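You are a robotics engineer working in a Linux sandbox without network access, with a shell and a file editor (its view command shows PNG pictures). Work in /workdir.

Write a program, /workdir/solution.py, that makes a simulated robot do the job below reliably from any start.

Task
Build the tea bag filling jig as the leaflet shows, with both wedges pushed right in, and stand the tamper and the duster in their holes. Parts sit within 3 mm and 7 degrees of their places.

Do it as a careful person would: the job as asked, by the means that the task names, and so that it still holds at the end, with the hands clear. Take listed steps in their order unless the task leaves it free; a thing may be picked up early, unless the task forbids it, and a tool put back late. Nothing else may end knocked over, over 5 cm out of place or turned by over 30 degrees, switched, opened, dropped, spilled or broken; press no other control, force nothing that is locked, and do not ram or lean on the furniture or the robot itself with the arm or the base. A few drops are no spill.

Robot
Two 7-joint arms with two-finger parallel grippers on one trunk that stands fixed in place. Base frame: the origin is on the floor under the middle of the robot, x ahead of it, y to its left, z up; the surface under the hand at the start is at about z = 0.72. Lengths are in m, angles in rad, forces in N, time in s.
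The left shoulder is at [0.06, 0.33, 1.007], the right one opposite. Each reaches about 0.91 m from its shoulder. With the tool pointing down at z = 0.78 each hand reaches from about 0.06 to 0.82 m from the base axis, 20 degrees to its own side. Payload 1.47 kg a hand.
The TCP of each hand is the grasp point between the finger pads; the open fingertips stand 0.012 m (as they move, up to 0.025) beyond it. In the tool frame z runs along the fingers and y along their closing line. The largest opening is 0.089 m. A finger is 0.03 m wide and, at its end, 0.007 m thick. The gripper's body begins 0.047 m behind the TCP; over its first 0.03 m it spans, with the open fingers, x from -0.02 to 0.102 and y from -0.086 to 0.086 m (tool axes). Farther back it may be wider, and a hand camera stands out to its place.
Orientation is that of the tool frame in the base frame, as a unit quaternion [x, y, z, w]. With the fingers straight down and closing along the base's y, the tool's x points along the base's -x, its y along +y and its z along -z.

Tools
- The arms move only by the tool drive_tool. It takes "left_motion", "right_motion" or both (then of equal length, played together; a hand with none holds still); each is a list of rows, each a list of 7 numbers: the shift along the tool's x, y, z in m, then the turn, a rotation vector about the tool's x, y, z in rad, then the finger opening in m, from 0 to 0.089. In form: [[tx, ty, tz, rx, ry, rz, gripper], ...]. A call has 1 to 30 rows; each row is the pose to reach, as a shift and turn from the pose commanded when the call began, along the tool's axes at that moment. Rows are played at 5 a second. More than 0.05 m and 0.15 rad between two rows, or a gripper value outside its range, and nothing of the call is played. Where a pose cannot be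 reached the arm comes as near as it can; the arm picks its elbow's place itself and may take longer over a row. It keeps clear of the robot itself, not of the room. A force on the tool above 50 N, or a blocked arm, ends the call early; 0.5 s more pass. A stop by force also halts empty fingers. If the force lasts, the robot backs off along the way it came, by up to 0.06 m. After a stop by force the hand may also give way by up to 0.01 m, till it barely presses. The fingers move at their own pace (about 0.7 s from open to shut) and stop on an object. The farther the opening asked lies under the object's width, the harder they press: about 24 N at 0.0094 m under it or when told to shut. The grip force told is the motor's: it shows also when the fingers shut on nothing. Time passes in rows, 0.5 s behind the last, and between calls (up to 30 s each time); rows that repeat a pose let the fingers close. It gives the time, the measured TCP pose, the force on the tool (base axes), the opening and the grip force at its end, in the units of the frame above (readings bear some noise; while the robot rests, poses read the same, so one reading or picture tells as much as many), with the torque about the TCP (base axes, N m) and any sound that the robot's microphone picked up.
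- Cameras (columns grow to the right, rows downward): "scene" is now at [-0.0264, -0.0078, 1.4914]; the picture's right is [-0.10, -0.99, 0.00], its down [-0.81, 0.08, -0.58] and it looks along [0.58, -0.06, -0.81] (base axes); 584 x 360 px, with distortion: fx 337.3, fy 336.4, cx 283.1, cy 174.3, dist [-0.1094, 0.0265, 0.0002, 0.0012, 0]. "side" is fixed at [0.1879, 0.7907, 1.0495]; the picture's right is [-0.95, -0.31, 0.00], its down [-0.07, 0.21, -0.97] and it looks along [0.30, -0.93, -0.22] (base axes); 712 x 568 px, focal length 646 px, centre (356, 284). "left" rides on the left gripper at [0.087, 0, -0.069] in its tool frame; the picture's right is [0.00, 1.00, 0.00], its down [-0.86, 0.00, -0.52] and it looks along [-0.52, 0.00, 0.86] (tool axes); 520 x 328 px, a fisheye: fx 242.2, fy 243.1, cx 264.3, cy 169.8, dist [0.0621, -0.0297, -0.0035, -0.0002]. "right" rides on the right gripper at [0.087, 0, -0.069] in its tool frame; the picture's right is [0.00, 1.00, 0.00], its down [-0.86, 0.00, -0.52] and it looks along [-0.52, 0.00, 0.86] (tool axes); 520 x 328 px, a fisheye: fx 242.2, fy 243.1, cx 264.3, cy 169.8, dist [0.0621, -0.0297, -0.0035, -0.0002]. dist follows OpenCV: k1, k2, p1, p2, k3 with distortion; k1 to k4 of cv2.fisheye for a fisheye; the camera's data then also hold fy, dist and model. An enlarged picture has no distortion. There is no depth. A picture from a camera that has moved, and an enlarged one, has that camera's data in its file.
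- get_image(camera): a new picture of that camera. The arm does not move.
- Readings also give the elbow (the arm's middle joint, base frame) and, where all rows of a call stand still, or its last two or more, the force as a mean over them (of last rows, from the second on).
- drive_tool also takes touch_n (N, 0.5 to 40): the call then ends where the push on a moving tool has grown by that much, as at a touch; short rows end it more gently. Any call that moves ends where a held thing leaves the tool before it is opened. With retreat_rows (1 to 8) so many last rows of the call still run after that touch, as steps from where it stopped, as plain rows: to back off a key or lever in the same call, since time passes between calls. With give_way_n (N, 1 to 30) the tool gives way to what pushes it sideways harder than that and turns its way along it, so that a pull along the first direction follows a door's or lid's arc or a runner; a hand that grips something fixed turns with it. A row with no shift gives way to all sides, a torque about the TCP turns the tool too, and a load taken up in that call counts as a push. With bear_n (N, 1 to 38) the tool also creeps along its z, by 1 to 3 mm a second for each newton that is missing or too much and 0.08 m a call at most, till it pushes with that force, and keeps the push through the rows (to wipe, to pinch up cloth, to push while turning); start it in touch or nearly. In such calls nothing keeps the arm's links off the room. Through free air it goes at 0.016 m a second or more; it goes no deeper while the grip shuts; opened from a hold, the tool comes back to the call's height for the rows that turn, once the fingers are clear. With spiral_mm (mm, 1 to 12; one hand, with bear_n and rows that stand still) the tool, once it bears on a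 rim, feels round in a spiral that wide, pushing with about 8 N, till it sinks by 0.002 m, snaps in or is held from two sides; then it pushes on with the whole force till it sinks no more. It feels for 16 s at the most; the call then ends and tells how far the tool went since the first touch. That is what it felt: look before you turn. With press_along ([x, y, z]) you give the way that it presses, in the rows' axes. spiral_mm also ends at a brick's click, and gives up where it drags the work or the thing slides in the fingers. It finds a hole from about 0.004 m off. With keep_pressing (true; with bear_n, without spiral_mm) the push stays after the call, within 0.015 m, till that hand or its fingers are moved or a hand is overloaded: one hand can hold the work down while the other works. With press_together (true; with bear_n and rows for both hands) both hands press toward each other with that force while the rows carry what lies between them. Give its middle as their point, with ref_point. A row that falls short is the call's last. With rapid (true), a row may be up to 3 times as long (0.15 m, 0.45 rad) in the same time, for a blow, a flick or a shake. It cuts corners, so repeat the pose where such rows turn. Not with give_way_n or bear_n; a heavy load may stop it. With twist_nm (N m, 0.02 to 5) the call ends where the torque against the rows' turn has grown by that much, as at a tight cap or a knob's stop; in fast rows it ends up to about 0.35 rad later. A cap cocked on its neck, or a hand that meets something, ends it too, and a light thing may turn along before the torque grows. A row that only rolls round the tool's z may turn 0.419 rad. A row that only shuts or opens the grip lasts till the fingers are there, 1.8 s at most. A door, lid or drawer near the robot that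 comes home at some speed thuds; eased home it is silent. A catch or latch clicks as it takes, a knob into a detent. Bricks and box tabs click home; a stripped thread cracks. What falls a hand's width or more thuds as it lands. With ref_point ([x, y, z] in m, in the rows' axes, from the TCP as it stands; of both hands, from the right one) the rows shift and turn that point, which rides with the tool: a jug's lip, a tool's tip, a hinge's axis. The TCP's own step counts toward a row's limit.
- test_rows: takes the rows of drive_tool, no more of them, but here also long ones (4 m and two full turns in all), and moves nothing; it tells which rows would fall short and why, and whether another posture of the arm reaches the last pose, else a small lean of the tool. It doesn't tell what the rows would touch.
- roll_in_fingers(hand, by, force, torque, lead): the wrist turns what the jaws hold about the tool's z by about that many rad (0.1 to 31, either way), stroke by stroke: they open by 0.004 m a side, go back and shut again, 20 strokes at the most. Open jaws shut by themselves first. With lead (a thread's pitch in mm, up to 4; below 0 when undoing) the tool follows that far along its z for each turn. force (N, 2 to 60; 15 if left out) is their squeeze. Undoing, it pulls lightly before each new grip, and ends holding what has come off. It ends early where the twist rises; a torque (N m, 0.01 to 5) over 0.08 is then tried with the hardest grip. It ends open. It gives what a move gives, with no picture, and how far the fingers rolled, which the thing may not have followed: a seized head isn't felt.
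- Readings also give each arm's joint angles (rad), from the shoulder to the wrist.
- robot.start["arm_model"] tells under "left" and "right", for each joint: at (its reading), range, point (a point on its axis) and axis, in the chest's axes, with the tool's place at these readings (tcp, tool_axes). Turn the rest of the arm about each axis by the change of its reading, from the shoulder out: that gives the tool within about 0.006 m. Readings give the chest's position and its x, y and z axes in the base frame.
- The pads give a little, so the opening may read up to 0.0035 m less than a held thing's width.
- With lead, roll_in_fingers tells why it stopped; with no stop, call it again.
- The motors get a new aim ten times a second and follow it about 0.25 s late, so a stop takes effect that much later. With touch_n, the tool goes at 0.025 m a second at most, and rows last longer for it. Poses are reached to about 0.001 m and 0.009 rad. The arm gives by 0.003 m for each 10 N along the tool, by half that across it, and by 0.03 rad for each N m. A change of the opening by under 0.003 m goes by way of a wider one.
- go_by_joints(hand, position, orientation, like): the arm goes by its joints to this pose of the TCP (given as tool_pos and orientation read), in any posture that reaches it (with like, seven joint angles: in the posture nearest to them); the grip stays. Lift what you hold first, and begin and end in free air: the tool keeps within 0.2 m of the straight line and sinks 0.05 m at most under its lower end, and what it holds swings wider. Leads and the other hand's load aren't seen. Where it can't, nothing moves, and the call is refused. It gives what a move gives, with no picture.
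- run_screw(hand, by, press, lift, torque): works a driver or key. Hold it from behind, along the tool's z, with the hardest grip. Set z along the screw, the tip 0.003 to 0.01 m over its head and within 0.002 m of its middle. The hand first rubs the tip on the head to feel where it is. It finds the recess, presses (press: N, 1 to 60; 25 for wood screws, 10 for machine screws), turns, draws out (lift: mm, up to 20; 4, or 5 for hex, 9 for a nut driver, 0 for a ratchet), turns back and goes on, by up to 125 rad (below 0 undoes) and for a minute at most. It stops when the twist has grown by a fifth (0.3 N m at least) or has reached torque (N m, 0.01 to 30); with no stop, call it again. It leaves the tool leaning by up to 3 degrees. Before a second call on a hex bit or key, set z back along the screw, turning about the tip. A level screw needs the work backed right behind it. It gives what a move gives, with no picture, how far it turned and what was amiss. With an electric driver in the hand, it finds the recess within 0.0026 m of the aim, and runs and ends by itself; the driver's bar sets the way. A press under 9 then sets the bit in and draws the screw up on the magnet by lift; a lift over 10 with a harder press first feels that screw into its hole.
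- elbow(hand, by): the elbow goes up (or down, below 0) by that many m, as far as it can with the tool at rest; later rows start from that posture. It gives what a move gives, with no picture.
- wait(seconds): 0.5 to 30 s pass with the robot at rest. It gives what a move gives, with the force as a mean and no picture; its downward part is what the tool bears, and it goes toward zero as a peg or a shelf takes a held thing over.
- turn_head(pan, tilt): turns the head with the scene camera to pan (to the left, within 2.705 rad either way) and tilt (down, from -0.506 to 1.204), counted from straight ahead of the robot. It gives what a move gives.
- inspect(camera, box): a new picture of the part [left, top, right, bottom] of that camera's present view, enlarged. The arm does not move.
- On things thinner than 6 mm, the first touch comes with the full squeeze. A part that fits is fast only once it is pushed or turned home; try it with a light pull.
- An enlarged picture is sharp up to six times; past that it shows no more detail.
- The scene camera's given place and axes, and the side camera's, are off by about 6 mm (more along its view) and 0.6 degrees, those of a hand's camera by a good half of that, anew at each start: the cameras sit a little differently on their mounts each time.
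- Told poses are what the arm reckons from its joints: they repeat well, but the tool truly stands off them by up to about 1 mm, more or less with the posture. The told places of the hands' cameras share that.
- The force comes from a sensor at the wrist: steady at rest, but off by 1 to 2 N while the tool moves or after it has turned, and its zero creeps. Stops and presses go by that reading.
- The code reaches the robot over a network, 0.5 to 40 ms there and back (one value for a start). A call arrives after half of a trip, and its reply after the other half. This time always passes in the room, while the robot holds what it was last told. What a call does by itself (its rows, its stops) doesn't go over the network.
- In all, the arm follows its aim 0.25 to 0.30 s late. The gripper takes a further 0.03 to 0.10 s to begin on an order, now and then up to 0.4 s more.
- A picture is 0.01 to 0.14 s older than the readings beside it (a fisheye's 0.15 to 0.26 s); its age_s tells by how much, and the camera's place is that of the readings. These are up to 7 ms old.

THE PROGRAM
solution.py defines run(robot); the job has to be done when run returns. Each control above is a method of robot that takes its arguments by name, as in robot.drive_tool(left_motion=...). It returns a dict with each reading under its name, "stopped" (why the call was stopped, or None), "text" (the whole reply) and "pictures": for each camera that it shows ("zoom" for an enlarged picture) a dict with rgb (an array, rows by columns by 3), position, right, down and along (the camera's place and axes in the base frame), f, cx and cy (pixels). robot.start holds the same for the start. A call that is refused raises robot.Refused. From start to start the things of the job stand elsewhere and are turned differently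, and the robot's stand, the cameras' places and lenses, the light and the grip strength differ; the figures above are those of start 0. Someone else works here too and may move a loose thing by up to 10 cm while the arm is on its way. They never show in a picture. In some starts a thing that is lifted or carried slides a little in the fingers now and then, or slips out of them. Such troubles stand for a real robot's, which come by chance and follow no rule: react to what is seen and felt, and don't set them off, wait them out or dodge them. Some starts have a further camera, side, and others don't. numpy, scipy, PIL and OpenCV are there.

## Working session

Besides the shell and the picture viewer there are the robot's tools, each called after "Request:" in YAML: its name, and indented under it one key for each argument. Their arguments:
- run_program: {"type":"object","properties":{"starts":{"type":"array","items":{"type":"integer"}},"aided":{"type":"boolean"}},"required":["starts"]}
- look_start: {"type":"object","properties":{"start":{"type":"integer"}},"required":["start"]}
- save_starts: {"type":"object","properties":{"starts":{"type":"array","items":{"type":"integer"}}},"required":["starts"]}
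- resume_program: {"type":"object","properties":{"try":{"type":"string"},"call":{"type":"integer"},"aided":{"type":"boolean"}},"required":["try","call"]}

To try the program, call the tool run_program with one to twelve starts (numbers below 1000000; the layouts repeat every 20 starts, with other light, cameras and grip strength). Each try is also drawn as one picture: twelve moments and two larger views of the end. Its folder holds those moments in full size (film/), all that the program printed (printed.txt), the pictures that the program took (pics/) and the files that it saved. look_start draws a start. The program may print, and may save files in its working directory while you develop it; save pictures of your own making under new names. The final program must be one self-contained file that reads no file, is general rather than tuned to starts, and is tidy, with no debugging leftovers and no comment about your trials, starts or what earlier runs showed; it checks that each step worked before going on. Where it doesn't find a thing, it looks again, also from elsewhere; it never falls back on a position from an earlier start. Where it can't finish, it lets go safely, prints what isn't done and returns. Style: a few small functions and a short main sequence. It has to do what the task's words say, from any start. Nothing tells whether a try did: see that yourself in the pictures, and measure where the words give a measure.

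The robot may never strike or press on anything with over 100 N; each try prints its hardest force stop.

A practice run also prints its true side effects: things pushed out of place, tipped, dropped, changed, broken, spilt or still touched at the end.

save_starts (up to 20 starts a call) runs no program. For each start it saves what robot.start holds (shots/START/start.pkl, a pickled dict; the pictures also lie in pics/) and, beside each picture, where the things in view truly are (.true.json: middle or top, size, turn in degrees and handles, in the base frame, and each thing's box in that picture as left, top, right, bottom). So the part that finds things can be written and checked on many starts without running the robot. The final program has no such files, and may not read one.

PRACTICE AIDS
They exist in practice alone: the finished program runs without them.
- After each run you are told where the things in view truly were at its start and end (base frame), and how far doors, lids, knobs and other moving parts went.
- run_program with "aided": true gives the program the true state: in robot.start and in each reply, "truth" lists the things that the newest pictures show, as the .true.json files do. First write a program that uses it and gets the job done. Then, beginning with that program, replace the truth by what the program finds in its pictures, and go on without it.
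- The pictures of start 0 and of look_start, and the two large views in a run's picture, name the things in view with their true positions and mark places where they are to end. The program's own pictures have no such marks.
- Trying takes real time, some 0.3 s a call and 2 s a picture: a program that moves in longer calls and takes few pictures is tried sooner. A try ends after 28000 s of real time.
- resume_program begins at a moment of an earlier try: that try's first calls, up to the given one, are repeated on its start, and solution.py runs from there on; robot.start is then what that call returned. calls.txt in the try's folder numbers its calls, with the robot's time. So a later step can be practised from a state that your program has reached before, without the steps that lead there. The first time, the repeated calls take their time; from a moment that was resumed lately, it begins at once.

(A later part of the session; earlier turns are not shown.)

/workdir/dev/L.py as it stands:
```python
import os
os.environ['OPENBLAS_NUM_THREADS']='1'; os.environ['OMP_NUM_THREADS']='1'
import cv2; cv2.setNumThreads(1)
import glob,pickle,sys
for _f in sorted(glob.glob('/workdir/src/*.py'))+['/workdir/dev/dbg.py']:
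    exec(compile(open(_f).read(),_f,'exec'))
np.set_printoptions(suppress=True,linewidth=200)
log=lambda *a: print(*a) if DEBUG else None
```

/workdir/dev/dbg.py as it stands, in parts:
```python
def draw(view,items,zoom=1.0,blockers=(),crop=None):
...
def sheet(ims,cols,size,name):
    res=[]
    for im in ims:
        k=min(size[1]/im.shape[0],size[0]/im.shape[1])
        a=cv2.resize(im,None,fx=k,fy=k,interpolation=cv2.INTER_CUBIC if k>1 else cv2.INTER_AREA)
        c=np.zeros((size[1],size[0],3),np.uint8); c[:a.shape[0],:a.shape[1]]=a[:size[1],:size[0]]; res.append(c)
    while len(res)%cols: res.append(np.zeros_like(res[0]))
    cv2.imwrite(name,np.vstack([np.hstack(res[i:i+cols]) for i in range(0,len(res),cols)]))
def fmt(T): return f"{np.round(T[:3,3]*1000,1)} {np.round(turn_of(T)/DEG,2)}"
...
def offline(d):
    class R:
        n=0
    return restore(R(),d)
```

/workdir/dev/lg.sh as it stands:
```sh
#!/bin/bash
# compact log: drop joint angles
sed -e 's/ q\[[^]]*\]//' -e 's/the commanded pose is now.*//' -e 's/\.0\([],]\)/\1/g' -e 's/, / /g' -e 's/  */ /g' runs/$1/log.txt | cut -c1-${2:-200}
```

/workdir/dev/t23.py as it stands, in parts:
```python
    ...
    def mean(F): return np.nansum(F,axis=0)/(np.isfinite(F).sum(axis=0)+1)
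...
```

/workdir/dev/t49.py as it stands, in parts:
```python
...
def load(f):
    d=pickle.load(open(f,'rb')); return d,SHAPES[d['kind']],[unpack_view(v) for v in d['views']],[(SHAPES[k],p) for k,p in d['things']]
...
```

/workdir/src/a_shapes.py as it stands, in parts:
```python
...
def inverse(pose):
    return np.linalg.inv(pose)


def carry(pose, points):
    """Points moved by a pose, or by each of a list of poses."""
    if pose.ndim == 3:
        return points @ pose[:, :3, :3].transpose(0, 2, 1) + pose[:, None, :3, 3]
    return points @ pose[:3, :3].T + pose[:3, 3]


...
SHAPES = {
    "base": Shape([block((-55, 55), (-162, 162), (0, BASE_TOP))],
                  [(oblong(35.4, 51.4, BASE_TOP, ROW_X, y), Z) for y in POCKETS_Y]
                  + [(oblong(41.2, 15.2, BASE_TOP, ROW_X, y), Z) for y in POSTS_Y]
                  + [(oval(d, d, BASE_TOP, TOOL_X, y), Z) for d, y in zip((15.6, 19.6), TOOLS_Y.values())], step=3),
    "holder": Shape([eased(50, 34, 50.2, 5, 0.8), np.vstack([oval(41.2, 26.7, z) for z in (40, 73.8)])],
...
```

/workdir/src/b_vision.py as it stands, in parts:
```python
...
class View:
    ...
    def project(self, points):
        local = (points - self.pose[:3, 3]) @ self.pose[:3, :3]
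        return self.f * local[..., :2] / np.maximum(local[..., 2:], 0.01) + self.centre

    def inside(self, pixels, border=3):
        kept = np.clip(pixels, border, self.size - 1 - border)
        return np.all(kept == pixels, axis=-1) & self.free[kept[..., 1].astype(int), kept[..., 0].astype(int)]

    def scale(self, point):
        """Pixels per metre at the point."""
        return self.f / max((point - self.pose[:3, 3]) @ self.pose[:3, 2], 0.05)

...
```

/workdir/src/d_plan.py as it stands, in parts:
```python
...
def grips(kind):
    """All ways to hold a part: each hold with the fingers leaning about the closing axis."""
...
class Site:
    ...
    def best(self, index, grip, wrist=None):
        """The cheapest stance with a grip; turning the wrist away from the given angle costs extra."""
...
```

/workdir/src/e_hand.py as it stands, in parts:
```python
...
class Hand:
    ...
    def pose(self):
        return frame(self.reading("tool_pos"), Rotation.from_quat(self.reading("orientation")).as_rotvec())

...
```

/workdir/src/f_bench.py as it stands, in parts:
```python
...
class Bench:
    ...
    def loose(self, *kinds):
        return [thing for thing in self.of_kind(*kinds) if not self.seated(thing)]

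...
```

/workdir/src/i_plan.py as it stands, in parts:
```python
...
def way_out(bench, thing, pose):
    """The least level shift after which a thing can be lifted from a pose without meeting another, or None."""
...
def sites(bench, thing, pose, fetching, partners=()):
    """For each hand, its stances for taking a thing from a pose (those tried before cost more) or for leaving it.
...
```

Request:
run_program:
  starts: [136,127,128,129,130,131,132,133]

```text
start 136: the program ran to its end; ended at 990 s after 585 calls; force stops 0; side effects: none; picture: runs/034_start136/film.png
truly, at the start (base frame, m): jig base middle [0.64, -0.165, 0.732], turned -90.0 degrees; bag holder middle [0.453, -0.323, 0.757], turned 162.0 degrees; bag holder middle [0.481, -0.538, 0.757], turned 140.0 degrees; bag holder middle [0.547, -0.429, 0.757], turned -136.0 degrees; bag holder middle [0.574, -0.568, 0.757], turned -15.0 degrees; upright middle [0.582, -0.517, 0.783], turned -106.0 degrees; upright middle [0.477, -0.393, 0.783], turned -23.0 degrees; funnel bar middle [0.531, -0.151, 0.726], turned 89.0 degrees; locking wedge middle [0.462, -0.04, 0.729], turned -145.0 degrees; locking wedge middle [0.465, 0.153, 0.729], turned -93.0 degrees; leaf funnel middle [0.548, 0.22, 0.757], turned 140.0 degrees; leaf funnel middle [0.666, 0.236, 0.757], turned -45.0 degrees; leaf funnel middle [0.537, 0.125, 0.757], turned -58.0 degrees; leaf funnel middle [0.64, 0.037, 0.757], turned -88.0 degrees; leaf tamper middle [0.664, -0.478, 0.771], turned -88.0 degrees; leaf duster middle [0.665, -0.533, 0.772], turned -88.0 degrees
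truly, at the end (base frame, m): jig base middle [0.64, -0.165, 0.732], turned -90.0 degrees; bag holder middle [0.66, -0.196, 0.765], turned -90.0 degrees; bag holder middle [0.66, -0.258, 0.765], turned 90.0 degrees; bag holder middle [0.66, -0.133, 0.765], turned -90.0 degrees; bag holder middle [0.66, -0.072, 0.765], turned 90.0 degrees; upright middle [0.66, -0.305, 0.791], turned -90.0 degrees; upright middle [0.66, -0.025, 0.791], turned 90.0 degrees; funnel bar middle [0.661, -0.165, 0.83], turned 90.0 degrees; locking wedge middle [0.661, -0.311, 0.845], turned -90.0 degrees; locking wedge middle [0.661, -0.019, 0.845], turned 90.0 degrees; leaf funnel middle [0.661, -0.072, 0.83], turned 125.0 degrees; leaf funnel middle [0.66, -0.133, 0.83], turned -57.0 degrees; leaf funnel middle [0.661, -0.258, 0.83], turned -103.0 degrees; leaf funnel middle [0.66, -0.196, 0.83], turned -136.0 degrees; leaf tamper middle [0.605, -0.115, 0.775], turned -59.0 degrees; leaf duster middle [0.606, -0.215, 0.776], turned -59.0 degrees
Setback: the fingers did not close on the funnel.
The jig is built.

start 127: the program ran to its end; ended at 867 s after 529 calls; force stops 0; side effects: none; picture: runs/034_start127/film.png
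truly, at the start (base frame, m): jig base middle [0.59, -0.015, 0.732], turned -90.0 degrees; bag holder middle [0.413, -0.084, 0.757], turned -134.0 degrees; bag holder middle [0.437, -0.387, 0.757], turned -133.0 degrees; bag holder middle [0.486, -0.266, 0.757], turned -83.0 degrees; bag holder middle [0.395, -0.233, 0.757], turned -10.0 degrees; upright middle [0.549, -0.252, 0.783], turned -14.0 degrees; upright middle [0.619, -0.271, 0.787], turned -88.0 degrees; funnel bar middle [0.488, -0.037, 0.726], turned -90.0 degrees; locking wedge middle [0.407, 0.225, 0.729], turned -139.0 degrees; locking wedge middle [0.371, 0.285, 0.729], turned -133.0 degrees; leaf funnel middle [0.448, 0.322, 0.757], turned 17.0 degrees; leaf funnel middle [0.609, 0.313, 0.761], turned -91.0 degrees; leaf funnel middle [0.557, 0.201, 0.757], turned -102.0 degrees; leaf funnel middle [0.489, 0.405, 0.757], turned 153.0 degrees; leaf tamper middle [0.621, -0.326, 0.771], turned -88.0 degrees; leaf duster middle [0.623, -0.381, 0.772], turned -88.0 degrees
truly, at the end (base frame, m): jig base middle [0.59, -0.015, 0.732], turned -90.0 degrees; bag holder middle [0.61, -0.045, 0.765], turned -90.0 degrees; bag holder middle [0.61, -0.108, 0.765], turned -90.0 degrees; bag holder middle [0.61, 0.078, 0.765], turned -90.0 degrees; bag holder middle [0.61, 0.016, 0.765], turned 89.0 degrees; upright middle [0.61, 0.125, 0.791], turned 90.0 degrees; upright middle [0.61, -0.155, 0.791], turned -90.0 degrees; funnel bar middle [0.611, -0.015, 0.83], turned -90.0 degrees; locking wedge middle [0.611, -0.161, 0.845], turned -90.0 degrees; locking wedge middle [0.611, 0.13, 0.845], turned 90.0 degrees; leaf funnel middle [0.611, 0.015, 0.83], turned -12.0 degrees; leaf funnel middle [0.611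, -0.108, 0.83], turned -135.0 degrees; leaf funnel middle [0.611, 0.078, 0.83], turned -117.0 degrees; leaf funnel middle [0.612, -0.047, 0.83], turned 107.0 degrees; leaf tamper middle [0.555, 0.035, 0.775], turned -61.0 degrees; leaf duster middle [0.556, -0.065, 0.776], turned -46.0 degrees
The jig is built.

start 128: the program ran to its end; ended at 796 s after 497 calls; force stops 0; side effects: none; picture: runs/034_start128/film.png
truly, at the start (base frame, m): jig base middle [0.59, -0.115, 0.732], turned -90.0 degrees; bag holder middle [0.393, -0.483, 0.757], turned 76.0 degrees; bag holder middle [0.475, -0.351, 0.757], turned -97.0 degrees; bag holder middle [0.547, -0.359, 0.757], turned 153.0 degrees; bag holder middle [0.474, -0.503, 0.757], turned 10.0 degrees; upright middle [0.548, -0.531, 0.783], turned -89.0 degrees; upright middle [0.41, -0.267, 0.783], turned 129.0 degrees; funnel bar middle [0.482, -0.091, 0.726], turned -89.0 degrees; locking wedge middle [0.382, 0.078, 0.729], turned -22.0 degrees; locking wedge middle [0.407, 0.179, 0.729], turned 63.0 degrees; leaf funnel middle [0.517, 0.275, 0.757], turned -21.0 degrees; leaf funnel middle [0.488, 0.185, 0.757], turned 8.0 degrees; leaf funnel middle [0.39, -0.015, 0.757], turned -40.0 degrees; leaf funnel middle [0.596, 0.097, 0.757], turned 69.0 degrees; leaf tamper middle [0.632, -0.445, 0.771], turned -90.0 degrees; leaf duster middle [0.632, -0.5, 0.772], turned -90.0 degrees
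truly, at the end (base frame, m): jig base middle [0.59, -0.115, 0.732], turned -90.0 degrees; bag holder middle [0.61, -0.146, 0.765], turned 90.0 degrees; bag holder middle [0.61, -0.022, 0.765], turned -90.0 degrees; bag holder middle [0.61, -0.084, 0.765], turned -90.0 degrees; bag holder middle [0.61, -0.208, 0.765], turned 90.0 degrees; upright middle [0.61, 0.025, 0.791], turned 90.0 degrees; upright middle [0.61, -0.255, 0.791], turned 90.0 degrees; funnel bar middle [0.611, -0.115, 0.83], turned -90.0 degrees; locking wedge middle [0.61, -0.261, 0.845], turned -90.0 degrees; locking wedge middle [0.611, 0.031, 0.845], turned 90.0 degrees; leaf funnel middle [0.611, -0.084, 0.83], turned -54.0 degrees; leaf funnel middle [0.611, -0.022, 0.83], turned -6.0 degrees; leaf funnel middle [0.611, -0.208, 0.83], turned -70.0 degrees; leaf funnel middle [0.611, -0.146, 0.83], turned 85.0 degrees; leaf tamper middle [0.556, -0.065, 0.775], turned -45.0 degrees; leaf duster middle [0.556, -0.165, 0.776], turned -59.0 degrees
The jig is built.

start 129: the program ran to its end; ended at 913 s after 564 calls; force stops 0; side effects: none; picture: runs/034_start129/film.png
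truly, at the start (base frame, m): jig base middle [0.69, -0.165, 0.732], turned -90.0 degrees; bag holder middle [0.492, -0.385, 0.757], turned -106.0 degrees; bag holder middle [0.512, -0.501, 0.757], turned -92.0 degrees; bag holder middle [0.513, -0.24, 0.757], turned -100.0 degrees; bag holder middle [0.595, -0.398, 0.757], turned -1.0 degrees; upright middle [0.634, -0.529, 0.783], turned -39.0 degrees; upright middle [0.571, -0.492, 0.783], turned -4.0 degrees; funnel bar middle [0.585, -0.165, 0.726], turned -88.0 degrees; locking wedge middle [0.52, 0.071, 0.729], turned 36.0 degrees; locking wedge middle [0.5, 0.227, 0.729], turned -47.0 degrees; leaf funnel middle [0.618, 0.243, 0.757], turned -132.0 degrees; leaf funnel middle [0.721, 0.234, 0.757], turned 144.0 degrees; leaf funnel middle [0.494, -0.098, 0.757], turned 168.0 degrees; leaf funnel middle [0.551, 0.148, 0.757], turned -179.0 degrees; leaf tamper middle [0.732, -0.495, 0.771], turned -90.0 degrees; leaf duster middle [0.732, -0.55, 0.772], turned -90.0 degrees
truly, at the end (base frame, m): jig base middle [0.69, -0.165, 0.732], turned -90.0 degrees; bag holder middle [0.71, -0.258, 0.765], turned -90.0 degrees; bag holder middle [0.71, -0.072, 0.765], turned -90.0 degrees; bag holder middle [0.711, -0.196, 0.765], turned -90.0 degrees; bag holder middle [0.711, -0.134, 0.765], turned -90.0 degrees; upright middle [0.71, -0.025, 0.791], turned 90.0 degrees; upright middle [0.71, -0.305, 0.791], turned 90.0 degrees; funnel bar middle [0.71, -0.165, 0.83], turned -90.0 degrees; locking wedge middle [0.709, -0.019, 0.845], turned 90.0 degrees; locking wedge middle [0.711, -0.312, 0.845], turned -90.0 degrees; leaf funnel middle [0.709, -0.073, 0.83], turned -134.0 degrees; leaf funnel middle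 [0.711, -0.135, 0.83], turned 146.0 degrees; leaf funnel middle [0.711, -0.258, 0.83], turned 152.0 degrees; leaf funnel middle [0.711, -0.196, 0.83], turned 151.0 degrees; leaf tamper middle [0.656, -0.115, 0.775], turned -47.0 degrees; leaf duster middle [0.655, -0.215, 0.776], turned -60.0 degrees
Setback: the fingers did not close on the wedge.
The jig is built.

start 130: the program ran to its end; ended at 923 s after 566 calls; force stops 0; side effects: none; picture: runs/034_start130/film.png
truly, at the start (base frame, m): jig base middle [0.64, -0.015, 0.732], turned -90.0 degrees; bag holder middle [0.538, -0.335, 0.757], turned 60.0 degrees; bag holder middle [0.442, -0.128, 0.757], turned -61.0 degrees; bag holder middle [0.454, -0.397, 0.757], turned -72.0 degrees; bag holder middle [0.526, -0.418, 0.757], turned 21.0 degrees; upright middle [0.518, -0.221, 0.783], turned 80.0 degrees; upright middle [0.572, -0.238, 0.783], turned 3.0 degrees; funnel bar middle [0.529, 0.008, 0.726], turned -93.0 degrees; locking wedge middle [0.495, 0.316, 0.729], turned -49.0 degrees; locking wedge middle [0.498, 0.392, 0.729], turned -39.0 degrees; leaf funnel middle [0.579, 0.379, 0.757], turned 123.0 degrees; leaf funnel middle [0.675, 0.389, 0.757], turned 23.0 degrees; leaf funnel middle [0.553, 0.25, 0.757], turned 95.0 degrees; leaf funnel middle [0.419, 0.338, 0.757], turned -151.0 degrees; leaf tamper middle [0.66, -0.352, 0.771], turned -96.0 degrees; leaf duster middle [0.655, -0.407, 0.772], turned -96.0 degrees
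truly, at the end (base frame, m): jig base middle [0.64, -0.015, 0.732], turned -90.0 degrees; bag holder middle [0.661, -0.108, 0.765], turned 90.0 degrees; bag holder middle [0.66, -0.046, 0.765], turned -90.0 degrees; bag holder middle [0.659, 0.017, 0.765], turned -90.0 degrees; bag holder middle [0.661, 0.078, 0.765], turned -90.0 degrees; upright middle [0.66, -0.155, 0.791], turned 90.0 degrees; upright middle [0.66, 0.125, 0.791], turned 90.0 degrees; funnel bar middle [0.66, -0.015, 0.83], turned -90.0 degrees; locking wedge middle [0.66, 0.131, 0.845], turned 90.0 degrees; locking wedge middle [0.66, -0.161, 0.845], turned -90.0 degrees; leaf funnel middle [0.659, -0.046, 0.83], turned 9.0 degrees; leaf funnel middle [0.659, -0.108, 0.83], turned -11.0 degrees; leaf funnel middle [0.66, 0.015, 0.83], turned 80.0 degrees; leaf funnel middle [0.66, 0.078, 0.83], turned 173.0 degrees; leaf tamper middle [0.606, 0.035, 0.775], turned -62.0 degrees; leaf duster middle [0.606, -0.065, 0.776], turned -59.0 degrees
Setback: the fingers did not close on the funnel.
The jig is built.

start 131: the program ran to its end; ended at 968 s after 576 calls; force stops 0; side effects: none; picture: runs/034_start131/film.png
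truly, at the start (base frame, m): jig base middle [0.59, -0.165, 0.732], turned -90.0 degrees; bag holder middle [0.47, -0.391, 0.757], turned -116.0 degrees; bag holder middle [0.396, -0.367, 0.757], turned -123.0 degrees; bag holder middle [0.399, -0.518, 0.757], turned -32.0 degrees; bag holder middle [0.517, -0.54, 0.757], turned -134.0 degrees; upright middle [0.513, -0.474, 0.783], turned 62.0 degrees; upright middle [0.485, -0.598, 0.783], turned -85.0 degrees; funnel bar middle [0.425, -0.136, 0.726], turned 100.0 degrees; locking wedge middle [0.387, 0.169, 0.729], turned -47.0 degrees; locking wedge middle [0.394, 0.111, 0.729], turned -75.0 degrees; leaf funnel middle [0.614, 0.273, 0.757], turned -120.0 degrees; leaf funnel middle [0.607, 0.177, 0.761], turned -90.0 degrees; leaf funnel middle [0.617, 0.047, 0.757], turned 50.0 degrees; leaf funnel middle [0.516, 0.249, 0.757], turned 103.0 degrees; leaf tamper middle [0.608, -0.523, 0.771], turned -90.0 degrees; leaf duster middle [0.608, -0.578, 0.772], turned -90.0 degrees
truly, at the end (base frame, m): jig base middle [0.59, -0.165, 0.732], turned -90.0 degrees; bag holder middle [0.61, -0.258, 0.765], turned -90.0 degrees; bag holder middle [0.611, -0.196, 0.765], turned -90.0 degrees; bag holder middle [0.61, -0.073, 0.765], turned -90.0 degrees; bag holder middle [0.611, -0.134, 0.765], turned -90.0 degrees; upright middle [0.61, -0.305, 0.791], turned 90.0 degrees; upright middle [0.61, -0.025, 0.791], turned -90.0 degrees; funnel bar middle [0.611, -0.165, 0.83], turned 90.0 degrees; locking wedge middle [0.61, -0.019, 0.845], turned 90.0 degrees; locking wedge middle [0.611, -0.312, 0.845], turned -90.0 degrees; leaf funnel middle [0.611, -0.197, 0.83], turned -124.0 degrees; leaf funnel middle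 [0.611, -0.258, 0.83], turned 134.0 degrees; leaf funnel middle [0.61, -0.073, 0.83], turned 18.0 degrees; leaf funnel middle [0.611, -0.135, 0.83], turned 74.0 degrees; leaf tamper middle [0.556, -0.115, 0.775], turned -48.0 degrees; leaf duster middle [0.556, -0.215, 0.776], turned -46.0 degrees
Setback: the right hand was stopped on its way (stopped (right hand): the held thing left the tool; the commanded pose is now the measured one).
Setback: the fingers did not close on the wedge.
The jig is built.

start 132: the program ran to its end; ended at 1880 s after 943 calls; force stops 0; side effects: tf funnel1 on the floor; picture: runs/034_start132/film.png
truly, at the start (base frame, m): jig base middle [0.59, -0.065, 0.732], turned -90.0 degrees; bag holder middle [0.482, -0.46, 0.757], turned 41.0 degrees; bag holder middle [0.382, -0.113, 0.757], turned 56.0 degrees; bag holder middle [0.386, -0.258, 0.757], turned -174.0 degrees; bag holder middle [0.469, -0.316, 0.757], turned -38.0 degrees; upright middle [0.534, -0.338, 0.783], turned -139.0 degrees; upright middle [0.387, -0.197, 0.783], turned -48.0 degrees; funnel bar middle [0.462, -0.084, 0.726], turned -91.0 degrees; locking wedge middle [0.394, 0.09, 0.729], turned -32.0 degrees; locking wedge middle [0.431, 0.256, 0.729], turned -9.0 degrees; leaf funnel middle [0.425, 0.346, 0.757], turned 96.0 degrees; leaf funnel middle [0.525, 0.351, 0.757], turned 94.0 degrees; leaf funnel middle [0.423, 0.183, 0.757], turned 114.0 degrees; leaf funnel middle [0.607, 0.193, 0.761], turned -90.0 degrees; leaf tamper middle [0.632, -0.395, 0.771], turned -90.0 degrees; leaf duster middle [0.632, -0.45, 0.772], turned -90.0 degrees
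truly, at the end (base frame, m): jig base middle [0.59, -0.065, 0.732], turned -90.0 degrees; bag holder middle [0.611, -0.159, 0.765], turned 90.0 degrees; bag holder middle [0.61, -0.096, 0.765], turned 90.0 degrees; bag holder middle [0.61, 0.028, 0.765], turned -90.0 degrees; bag holder middle [0.61, -0.034, 0.765], turned -90.0 degrees; upright middle [0.61, 0.075, 0.791], turned -90.0 degrees; upright middle [0.61, -0.205, 0.791], turned -90.0 degrees; funnel bar middle [0.61, -0.065, 0.83], turned -90.0 degrees; locking wedge middle [0.61, -0.211, 0.845], turned -90.0 degrees; locking wedge middle [0.61, 0.081, 0.845], turned 90.0 degrees; leaf funnel middle [0.611, -0.034, 0.83], turned 51.0 degrees; leaf funnel middle [1.399, -0.402, 0.018], turned 97.0 degrees; leaf funnel middle [0.611, -0.158, 0.83], turned 86.0 degrees; leaf funnel middle [0.611, -0.096, 0.83], turned -119.0 degrees; leaf tamper middle [0.632, -0.395, 0.771], turned -90.0 degrees; leaf duster middle [0.632, -0.45, 0.772], turned -90.0 degrees
Setback: the fingers did not close on the funnel.
Setback: no loose funnel is to be seen.
Setback: no loose funnel is to be seen.
Setback: no loose funnel is to be seen.
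Not done: funnel to be set in, tamper to be set in, duster to be set in.

start 133: the program ran to its end; ended at 826 s after 512 calls; force stops 0; side effects: none; picture: runs/034_start133/film.png
truly, at the start (base frame, m): jig base middle [0.54, -0.115, 0.732], turned -90.0 degrees; bag holder middle [0.413, -0.454, 0.757], turned -139.0 degrees; bag holder middle [0.336, -0.177, 0.757], turned -161.0 degrees; bag holder middle [0.495, -0.392, 0.757], turned 27.0 degrees; bag holder middle [0.483, -0.476, 0.757], turned 103.0 degrees; upright middle [0.49, -0.306, 0.783], turned -84.0 degrees; upright middle [0.333, -0.414, 0.783], turned -172.0 degrees; funnel bar middle [0.422, -0.164, 0.726], turned -90.0 degrees; locking wedge middle [0.385, 0.149, 0.729], turned 160.0 degrees; locking wedge middle [0.355, 0.196, 0.729], turned -161.0 degrees; leaf funnel middle [0.498, 0.203, 0.761], turned -95.0 degrees; leaf funnel middle [0.389, 0.263, 0.757], turned 67.0 degrees; leaf funnel middle [0.491, 0.119, 0.761], turned -95.0 degrees; leaf funnel middle [0.511, 0.302, 0.757], turned -15.0 degrees; leaf tamper middle [0.576, -0.46, 0.771], turned -88.0 degrees; leaf duster middle [0.579, -0.515, 0.772], turned -88.0 degrees
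truly, at the end (base frame, m): jig base middle [0.54, -0.115, 0.732], turned -90.0 degrees; bag holder middle [0.56, -0.207, 0.765], turned -90.0 degrees; bag holder middle [0.56, -0.084, 0.765], turned -90.0 degrees; bag holder middle [0.561, -0.022, 0.765], turned 90.0 degrees; bag holder middle [0.56, -0.145, 0.765], turned 90.0 degrees; upright middle [0.56, -0.255, 0.791], turned -90.0 degrees; upright middle [0.56, 0.025, 0.791], turned -90.0 degrees; funnel bar middle [0.56, -0.115, 0.83], turned -90.0 degrees; locking wedge middle [0.56, 0.031, 0.845], turned 90.0 degrees; locking wedge middle [0.56, -0.262, 0.845], turned -90.0 degrees; leaf funnel middle [0.561, -0.022, 0.83], turned -120.0 degrees; leaf funnel middle [0.561, -0.085, 0.83], turned 36.0 degrees; leaf funnel middle [0.559, -0.208, 0.83], turned -124.0 degrees; leaf funnel middle [0.56, -0.147, 0.83], turned -63.0 degrees; leaf tamper middle [0.506, -0.064, 0.775], turned -30.0 degrees; leaf duster middle [0.505, -0.165, 0.776], turned -46.0 degrees
The jig is built.
```

```bash
cd /workdir; bash dev/lg.sh 034_start132 190 | grep -n -B14 -A22 "did not close" | head -70; ls runs/034_start132/ | grep funnel; for s in 136 129 130 131; do echo == $s; bash dev/lg.sh 034_start$s 190 | grep -B6 -A2 "did not close"; done
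```

```text
388- #363 602s l drive [-0.8 0.4 7.5 1.6 -5.2 2.4 40] {'touch_n': 6} -> [609 -92.5 911.3] F[0 -0.3 -0.5] g50.4 
389- #364 606s l drive [-8.3 0.3 45.4 -1.1 4.4 2.2 40] {'touch_n': 6} -> [609.3 -92.9 873.6] F[0.3 0.3 0.5] g50.4 stopped in row 16 (left hand): the force on the tool changed by as much as was a
390- #365 608s l drive [0 0 0 0 0 0 58] -> [609.1 -92.7 873.7] F[0.3 0 -0.2] g57.6 
391- #366 609s l drive [13.9 -0.2 -78.8 0 -0 0 58] -> [608.7 -92.2 952.8] F[0.2 0.1 -0.4] g57.6 
392- reg [ 0.2 0.5 -0.9] [-0.04 -0. 0.13] 0.94 0.23
393- reg [1.1 0.1 0.1] [-0.04 -0.01 0.01] 0.94 0.66
394- seated [-0.5 0.3 -0.2] [ 0.38 -0.17 -0.02] 0.73 0.73
395-PLAN funnel funnel left 0.06 [-6.450e+01 4.152e+02 2.000e-01] [-3.000e-02 1.000e-02 -8.936e+01] [20. 31. 72.] [ -0. -0. -120.]
396- #370 614s l drive [0 0 0 0 0 0 68] -> [608.7 -92.3 952.9] F[0.3 0.1 -0.3] g67.5 
397- #371 618s l go_by -> [524.5 350.1 948.6] F[0.3 -0.1 0] g67.5 
398- #372 619s l drive [0 0 80 -0 0 -0 68] -> [524.6 349.7 869] F[0.4 0 -0.4] g67.5 
399-pick funnel left moved [ 0.9 -0.2 -1.3] [ 0.25 -0.03 -0.4 ] 0.96 0.77
400- #375 624s l drive [-0.6 -0.2 71.2 -3.9 -0.8 5.9 68] {'touch_n': 5} -> [524.6 348.9 798.1] F[-0.2 0 0.4] g67.5 
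401- #376 625s l drive [0 0 0 0 0 0 40] -> [524.6 348.9 798.1] F[-0.1 0 0.3] g39.6 
402:SETBACK the fingers did not close on the funnel
403- #377 627s l drive [0 0 0 0 0 0 62] -> [524.6 348.9 798.1] F[-0.1 -0.1 0.3] g61.5 
404- #378 628s l drive [-0.1 0.3 -80 0 0 0 62] -> [524.2 349 878.1] F[-0.3 0.1 0.3] g61.5 
405- #379 629s l drive [-0 0.1 -40 0 0 0 62] -> [524.2 348.9 917.9] F[-0.1 -0.2 0.1] g61.5 
406- #380 632s l go_by -> [260 379.6 1059.5] F[-0.3 0.3 0.3] g61.5 
407- #381 633s l drive [0 0 0 0 0 0 89] -> [260.2 379.6 1059.6] F[-0.3 0.2 0.4] g88.8 
408- #382 635s r drive [0 0 0 0 0 0 89] -> [260.1 -425.2 1060.5] F[-0.2 1.5 -0.4] g88.8 
409- #386 639s l go_by -> [401.6 125.1 1051.6] F[0.5 -0.4 0.2] g88.8 
410- #389 642s l go_by -> [510 72.4 1050.8] F[0.2 -0.1 0.3] g88.8 
411- #392 646s l go_by -> [590 -129.9 964.8] F[-0.2 0 0.1] g88.8 
412- #395 652s l go_by -> [590.1 41.7 956] F[0 -0.3 0.1] g88.8 
413- #398 655s l go_by -> [490.2 215.7 1051.2] F[0.1 -0.1 0.4] g88.8 
414- #401 659s l go_by -> [259.9 380.1 1060.1] F[0 0.1 0.1] g88.8 
415- #402 663s r go_by -> [401.5 -256.7 1052.2] F[1.6 -4.4 2.1] g88.8 
416- #405 666s r go_by -> [510.5 -203.5 1052.1] F[0.7 -0.4 0.5] g88.8 
417- #408 669s r go_by -> [590.3 42.7 956.3] F[1.5 -1.1 0.5] g88.8 
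418- #411 674s r go_by -> [589.5 -172.7 956.5] F[0.1 -0.6 0.2] g88.8 
419- #414 677s r go_by -> [489.9 -347.1 1051.5] F[0.5 -0.4 0.4] g88.8 
420- base 0.8 [-0.1 -0. 0.2] [ 0.01 -0.01 0.06]
421- stock bar True 0.81 1.6 [ 0.3 -0.4 -0.6] [ 0.14 0.03 -0.09]
422- stock tool rack False 0.91 1.75 [-0.2 0.1 0.4] [ 0.08 -0.24 0. ]
423- stock funnel rack False 0.9 1.78 [ 0.1 0.2 -0.1] [ 0.04 0.14 -0.04]
424- stock upright True 0.73 1.22 [-0.2 0.3 0.5] [-0.15 0.24 0.12]
k044_pick_funnel.pkl
k045_held_funnel.pkl
k046_held_funnel.pkl
k047_seated_funnel.pkl
k048_pick_funnel.pkl
k049_held_funnel.pkl
k050_held_funnel.pkl
k051_seated_funnel.pkl
k052_pick_funnel.pkl
k053_pick_funnel.pkl
k054_held_funnel.pkl
k055_held_funnel.pkl
k056_seated_funnel.pkl
s320_funnel.pkl
s344_funnel.pkl
s369_funnel.pkl
s416_funnel.pkl
s529_funnel.pkl
s554_funnel.pkl
s660_funnel.pkl
s801_funnel.pkl
== 136
 #367 611s r drive [-0.7 -0.2 -80 -0 -0 -0 68] -> [661 -256.9 1028.5] F[0 0.3 -0.7] g67.7 
 #368 616s r go_by -> [637.2 39.5 930.6] F[0.3 0.2 -0.2] g67.7 
 #369 617s r drive [10.4 0 59.1 0 0 0 68] -> [637.1 38.7 871.2] F[0.1 0.3 -0.5] g67.7 
pick funnel right moved [-0.3 1. -1.5] [-0.05 0.01 0.74] 0.9 0.83
 #372 622s r drive [13 1.3 71 -1 -0.6 -12.6 68] {'touch_n': 5} -> [637.9 40.4 798.5] F[0.1 0.4 0.6] g67.7 
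 #373 623s r drive [0 0 0 0 0 0 40] -> [637.8 40.5 798.4] F[0.1 0.1 0.4] g39.6 
SETBACK the fingers did not close on the funnel
 #374 625s r drive [0 0 0 0 0 0 62] -> [637.8 40.5 798.3] F[0.1 0.3 0.3] g61.7 
 #375 626s r drive [-13.9 -0.1 -78.8 -0 -0 0 62] -> [637.6 40 878] F[0.4 0.2 0] g61.7 
== 129
 #270 439s r drive [0 0 0 0 0 0 34] -> [711.4 -348.9 946.7] F[-0.2 0 0] g34.0 
 #271 442s r go_by -> [522.7 70.5 858.5] F[0.1 0.4 0.2] g34.0 
 #272 443s r drive [0 0 40 0 -0 0 34] -> [522.8 70 817.8] F[0 0.4 0] g34.0 
pick wedge right moved [-2.3 1. -0.2] [-0.03 -0.03 0.37] 0.86 0.85
 #275 448s r drive [-2.4 -1.4 70.2 0.7 -3.3 -2.6 34] {'touch_n': 5} -> [519.7 69.5 748.3] F[0 0 0.1] g34.0 
 #276 449s r drive [0 0 0 0 0 0 6] -> [519.7 69.5 748.3] F[0.1 0 0] g6.1 
SETBACK the fingers did not close on the wedge
 #277 450s r drive [0 0 0 0 0 0 28] -> [519.7 69.5 748.3] F[0.1 0.1 0] g27.9 
 #278 452s r drive [-0.3 -0.1 -80 -0 0 -0 28] -> [519.8 69.9 828.1] F[0.2 -0.3 -0.1] g27.9 
== 130
 #357 572s l drive [0 0 0 0 0 0 68] -> [654.8 -101.5 953.9] F[-0.1 0.1 -0.2] g68.4 
 #358 575s l go_by -> [575.1 379.7 910.5] F[-0.2 -0.5 0.5] g68.4 
 #359 576s l drive [-6.9 -0.1 39.4 0 0 -0 68] -> [574.7 379.4 870.9] F[0.1 -0.1 0.7] g68.4 
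pick funnel left moved [-0.2 0.1 -0.7] [-0.04 0.18 -0.26] 0.91 0.74
 #362 581s l drive [-13.2 -0.8 69.3 0 5.4 0.8 68] {'touch_n': 5} -> [572.8 381.8 799.4] F[0.3 0.2 -0.1] g68.4 
 #363 583s l drive [0 0 0 0 0 0 40] -> [573.4 381.6 799.5] F[-0.1 0 -0.1] g40.4 
SETBACK the fingers did not close on the funnel
 #364 584s l drive [0 0 0 0 0 0 62] -> [573.4 381.6 799.4] F[0.1 -0.1 -0.1] g62.4 
 #365 586s l drive [14.3 0.1 -78.7 -0 -0 -0 62] -> [573.3 381.6 879.7] F[-0.3 -0.1 -0.2] g62.4 
== 131
PLAN wedge wedge right 2.32 [-1.958e+02 2.760e+02 -2.000e-01] [ 4.000e-02 -1.500e-01 -7.411e+01] [ 20. -145.5 115. ] [ 0. 0. -90.]
 #255 439s r drive [0 0 0 0 0 0 34] -> [610.1 -165.9 927.4] F[-0.1 -0.2 -0.5] g33.5 
 #256 440s r go_by -> [401.7 87.7 818.5] F[0 0.2 -0.5] g33.5 
pick wedge right moved [-0.1 -1. 0.1] [-0.01 -0.29 -0.87] 0.9 0.86
 #259 445s r drive [11.8 2.4 69 2.1 7.4 15.5 34] {'touch_n': 5} -> [399.7 87.5 748.6] F[-0.2 -0.2 0] g33.5 
 #260 447s r drive [0 0 0 0 0 0 6] -> [399.6 87.5 748.5] F[0.1 -0.1 0.1] g5.5 
SETBACK the fingers did not close on the wedge
 #261 448s r drive [0 0 0 0 0 0 28] -> [399.6 87.5 748.5] F[0.4 -0.1 -0.1] g27.5 
 #262 450s r drive [-13.2 -0.1 -78.9 0 0 0 28] -> [399.9 86.7 828.5] F[0.1 -0.4 0.4] g27.5 
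```

```bash
cd /workdir; bash dev/lg.sh 034_start132 170 | sed -n 424,620p | grep -v "go_by\|stock \(bar\|tool\|funnel rack\|upright\|holder\|wedge\|duster\|tamper\)" | head -70; grep -n "SOUND" runs/034_start132/log.txt; ls runs/034_start132/v*.pkl; cat dev/ov.py
```

```text
 stock funnel True 0.76 1.6 [-0.1 -0.4 0.5] [0.02 0.39 0.11]
 stock funnel False 0.75 1.59 [ 0.2 -0.1 0.2] [-0.05 -0.22 -0.01]
 stock funnel False 0.2 0.13 [ 0.3 0.7 -0. ] [-0.22 0.09 0. ]
 stock funnel True 0.79 1.64 [ 0.1 -0.2 0.1] [0.41 0.28 0.02]
 find funnel []
 find funnel [0.66]
 find funnel [0.17]
 find funnel [0.57]
 find funnel [0.28]
 find funnel [0.26]
 find funnel [0.26]
 changed [-20. 380. 28.] 0.38
 find funnel [1.44 1.44 1.41 1.4 0.51 0.32]
 adopt funnel 1.44 4 [ 32.9 367.5 7.1] [-97.27 17.73 130.22]
DRAG funnel left [562.4 324.6 799. ] [-68.88 166.3 0. ] [-0.02678784 0.06467157 0. ]
 #417 710s l drive [0 0 0 0 0 0 0] -> [259.9 380.1 1060.1] F[-0.5 0.1 0.4] g0.0 
 #420 720s l drive [-0.4 0.3 57.9 3.7 1.5 -1.4 0] {'touch_n': 3} -> [562.9 325.2 797.7] F[0.3 0 0.5] g0.0 stopped in row 3 (left hand): the force on the tool changed by a
 #421 725s l drive [-26.8 64.7 -0.3 -0 0 0 0] {'bear_n': 4 'press_along': [-0.0033784121462912113 0.002928623546932955 0.9999900046977922]} -> [536.1 390.1 781.1] F[0.3 -
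 #422 726s l drive [0.2 -0.2 -60 -0 0 0 0] -> [535.1 389.8 841.1] F[0.2 0.2 -0.2] g0.0 
 #423 727s l drive [0.3 -0.2 -80 -0 0 0 0] -> [535.2 389.5 921.2] F[0.2 -0.1 -0.2] g0.0 
 #425 732s l drive [0 0 0 0 0 0 89] -> [260.1 379.7 1060.5] F[-0.3 0.4 0.3] g88.8 
 base 0.8 [0. 0.1 0. ] [ 0. -0.01 0.01]
 stock funnel True 0.77 1.6 [-0.2 -0. 0.1] [0.01 0.09 0.03]
 stock funnel False 0.75 1.58 [ 0.1 -0.2 0.4] [-0.16 -0.04 -0.01]
 stock funnel True 0.74 1.59 [-0.4 0.3 0.3] [0.29 0.26 0.12]
 stock funnel False 0.19 0.24 [-0. 0. -0.1] [-0. 0.1 0. ]
 find funnel []
 find funnel [0.62]
 find funnel [0.34]
 find funnel [0.26]
 find funnel [0.65]
 find funnel [0.28]
 find funnel [0.27]
 changed [-180. -155. 23.] 0.31
 find funnel []
 changed [ 90. -50. 48.] 0.26
 find funnel []
 changed [ 10. -180. 18.] 0.24
 find funnel []
 strange [ 31. 276. 41.] 0 0.24
 find funnel []
 strange [-26. 4. 36.] 0 0.22
 find funnel []
 strange [-26. 92. 36.] 0 0.19
 find funnel []
 strange [ -18. -100. 36.] 0 0.19
 find funnel []
 strange [-18. -44. 36.] 0 0.18
 find funnel []
 strange [-57. 428. 12.] 0 0.16
 find funnel []
 strange [-226. -196. 12.] 0 0.16
 find funnel []
 strange [-10. 44. 36.] 0 0.16
 find funnel []
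 strange [-226. -52. 12.] 0 0.14
 find funnel []
 strange [-114. -420. 12.] 0 0.13
 find funnel []
 strange [-218. -140. 12.] 0 0.11
 find funnel []
 strange [-10. 132. 36.] 0 0.11
 find funnel []
 base 0.84 [ 0.2 -0.1 -0.1] [-0.01 -0.02 -0.11]
 stock funnel True 0.79 1.61 [ 0.4 0.1 -0.1] [ 0.19 -0.33 -0.07]
 stock funnel False 0.71 1.55 [-0.2 -0.1 -0.1] [-0.4 0.37 -0.01]
 stock funnel True 0.81 1.62 [ 0.1 -0. 0.1] [-0.17 -0.06 -0.05]
 find funnel []
 find funnel [0.7]
 find funnel [0.13]
runs/034_start132/v042.pkl
runs/034_start132/v416.pkl
runs/034_start132/v459.pkl
runs/034_start132/v494.pkl
runs/034_start132/v529.pkl
runs/034_start132/v590.pkl
runs/034_start132/v625.pkl
runs/034_start132/v660.pkl
runs/034_start132/v695.pkl
runs/034_start132/v730.pkl
runs/034_start132/v765.pkl
runs/034_start132/v801.pkl
runs/034_start132/v836.pkl
runs/034_start132/v871.pkl
runs/034_start132/v907.pkl
runs/034_start132/v942.pkl
exec(open('/workdir/dev/L.py').read())
# usage: ov.py out files...   raw + overlay crops
ims=[]
for f in sys.argv[2:]:
    d=pickle.load(open(f,'rb')); bl=[(SHAPES[k],p) for k,p,*s in d['things'] if np.abs(p-d["pose"])[:3,3].max()>0.012 or k!=d["kind"]]
    for v in map(unpack_view,d['views']):
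        sh=SHAPES[d['kind']]
        px=v.project(carry(d['pose'],sh.corners)); lo=np.maximum(px.min(0)-25,0).astype(int); hi=(px.max(0)+25).astype(int)
        z=max(1,min(4,480/(hi-lo).max()))
        im=draw(v,[(sh,d['pose'])],z,bl); m=cv2.resize((~v.free).astype(np.uint8),im.shape[1::-1],interpolation=cv2.INTER_NEAREST)>0
        im[m]=(im[m]*0.7+np.array([0,0,70])).astype(np.uint8)
        l,h=(lo*z).astype(int),(hi*z).astype(int)
        ims.append(im[l[1]:h[1],l[0]:h[0]])
sheet(ims,min(4,len(ims)),(400,420),'v/'+sys.argv[1]+'.png')
```

View /workdir/runs/034_start132/film.png

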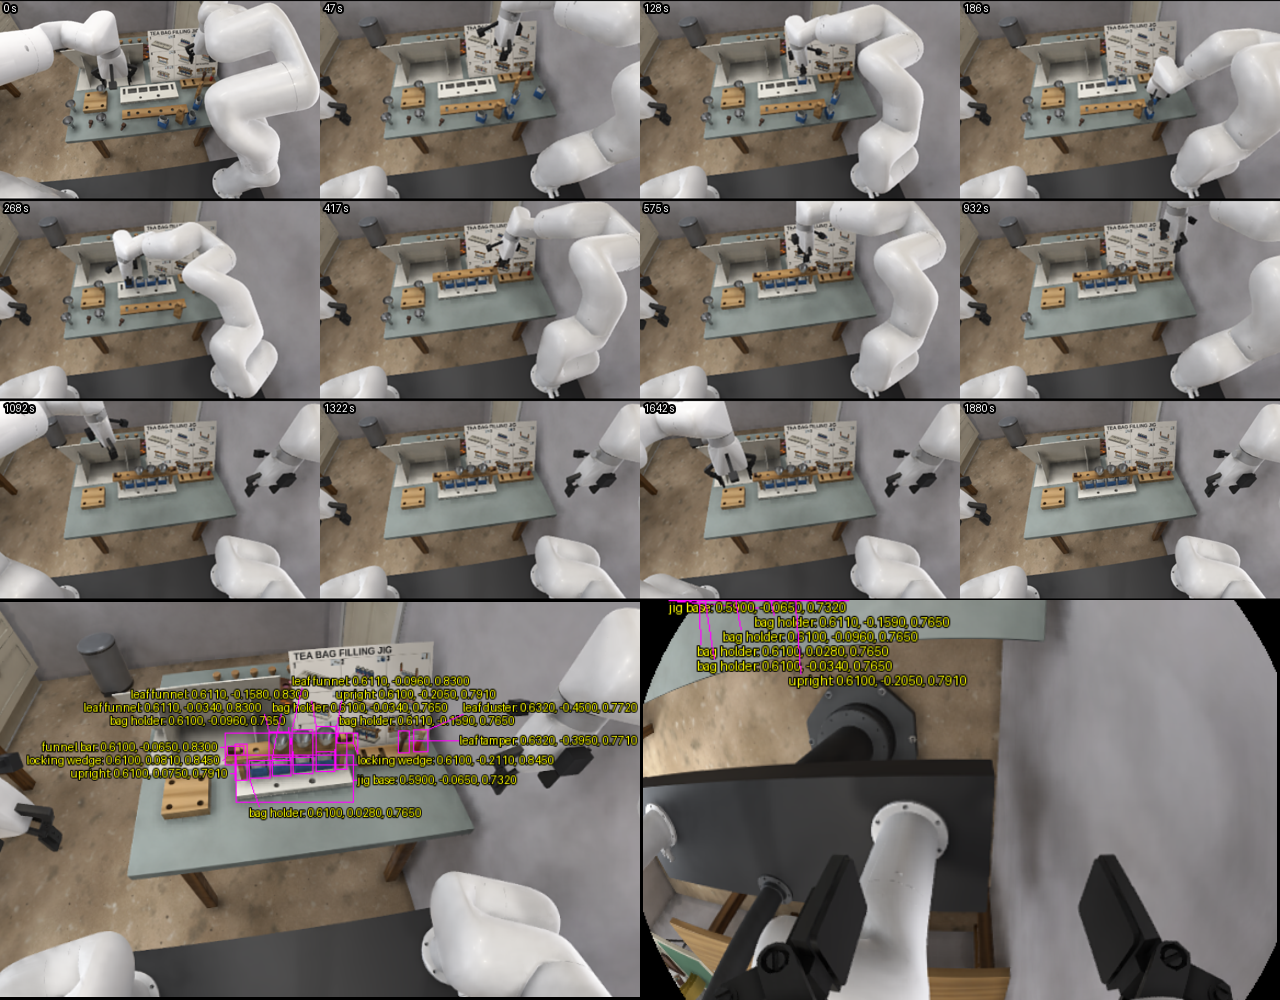

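```bash
cd /workdir; cat > dev/t68.py <<'E'
exec(open('/workdir/dev/L.py').read())
d=pickle.load(open(sys.argv[1],'rb')); s=pickle.load(open(sys.argv[2],'rb')); b=offline(s)
f=[t for t in b.loose('funnel') if t.pose[2,2]<0.9][0]
ims=[]
for v in map(unpack_view,d['views']):
    px=v.project(carry(f.pose,SHAPES['funnel'].corners))
    if v.inside(px).mean()>0.7:
        z=3; im=draw(v,[f.body],z); c=(px.mean(0)*z).astype(int); r=int(0.11*v.scale(f.middle)*z)
        ims.append(im[max(c[1]-r,0):c[1]+r,max(c[0]-r,0):c[0]+r])
sheet(ims,3,(450,450),'v/t68.png')
for t in b.things:
    if 'funnel' in t.kind: print(t.kind,fmt(inverse(b.jig)@t.pose),np.round((inverse(b.jig)@t.pose)[:3,2],2))
for k,site in enumerate(sites(b,f,f.pose,True)):
    print(b.hands[k].name,'finite',np.isfinite(site.costs).sum(), 'by grip',[(i,round(g.width*1000),round(g.cost,1),int(np.isfinite(site.costs[i]).sum()),round(site.best(i,g).cost,1)) for i,g in enumerate(grips('funnel')) if np.isfinite(site.costs[i]).any()])
print(way_out(b,f,f.pose))
E
python dev/t68.py runs/034_start132/v416.pkl runs/034_start132/s416_funnel.pkl; grep -n '"funnel"\|funnel rack' -A3 src/a_shapes.py
```

```text
funnel rack [-24.8 299.2  -0.1] [ 0.04  0.33 -0.03] [ 0.01 -0.    1.  ]
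funnel [ 20.3 -31.5  72.2] [  0.08   0.52 105.1 ] [0.01 0.01 1.  ]
funnel [-164.1  410.1    0.1] [-0.07 -0.25 -0.53] [-0.  0.  1.]
funnel [ 20.6 -92.6  72. ] [  0.4    0.41 105.01] [0.01 0.   1.  ]
funnel [ 32.9 367.5   7.1] [-97.27  17.73 130.22] [-0.9   0.34  0.28]
right finite 4 by grip [(6, 52, 0.0, 1, inf), (7, 52, 0.0, 1, inf), (22, 52, 0.0, 1, inf), (23, 52, 0.0, 1, inf)]
left finite 31 by grip [(4, 52, 0.0, 1, inf), (5, 52, 0.0, 1, inf), (6, 52, 0.0, 4, inf), (7, 52, 0.0, 4, inf), (8, 52, 0.0, 2, inf), (9, 52, 0.0, 1, inf), (20, 52, 0.0, 1, inf), (21, 52, 0.0, 1, inf), (22, 52, 0.0, 4, inf), (23, 52, 0.0, 5, inf), (24, 52, 0.0, 3, inf), (25, 52, 0.0, 1, inf), (26, 52, 0.0, 1, inf), (27, 52, 0.0, 1, inf), (28, 52, 0.0, 1, inf)]
[0. 0. 0.]
231:    "funnel": Shape([lathed((13, 0), (16, 2), (16, COLLAR)), lathed((26, COLLAR), (26, 45)),
232-                     lathed((26, 45), (52, 63), (52, 75))], [(oval(49, 49, 75), Z)]),
233-    "tamper": Shape([lathed((11, 0), (14, 2), (14, 70)), lathed((14, 70), (22, 76), (22, 90), (14, 95))]),
234:    "funnel rack": Shape([block((-62.5, 62.5), (-62.5, 62.5), (0, 30))],
235-                         [(oval(17.2, 17.2, 30, x, y), Z) for x in (-42, 42) for y in (-42, 42)], step=3),
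236-    "tool rack": Shape([block((-29, 29), (-108, 108), (0, 24))],
237-                       [(oblong(41.2, 15.2, 24, 0, y), Z) for y in (85, 30)]
```

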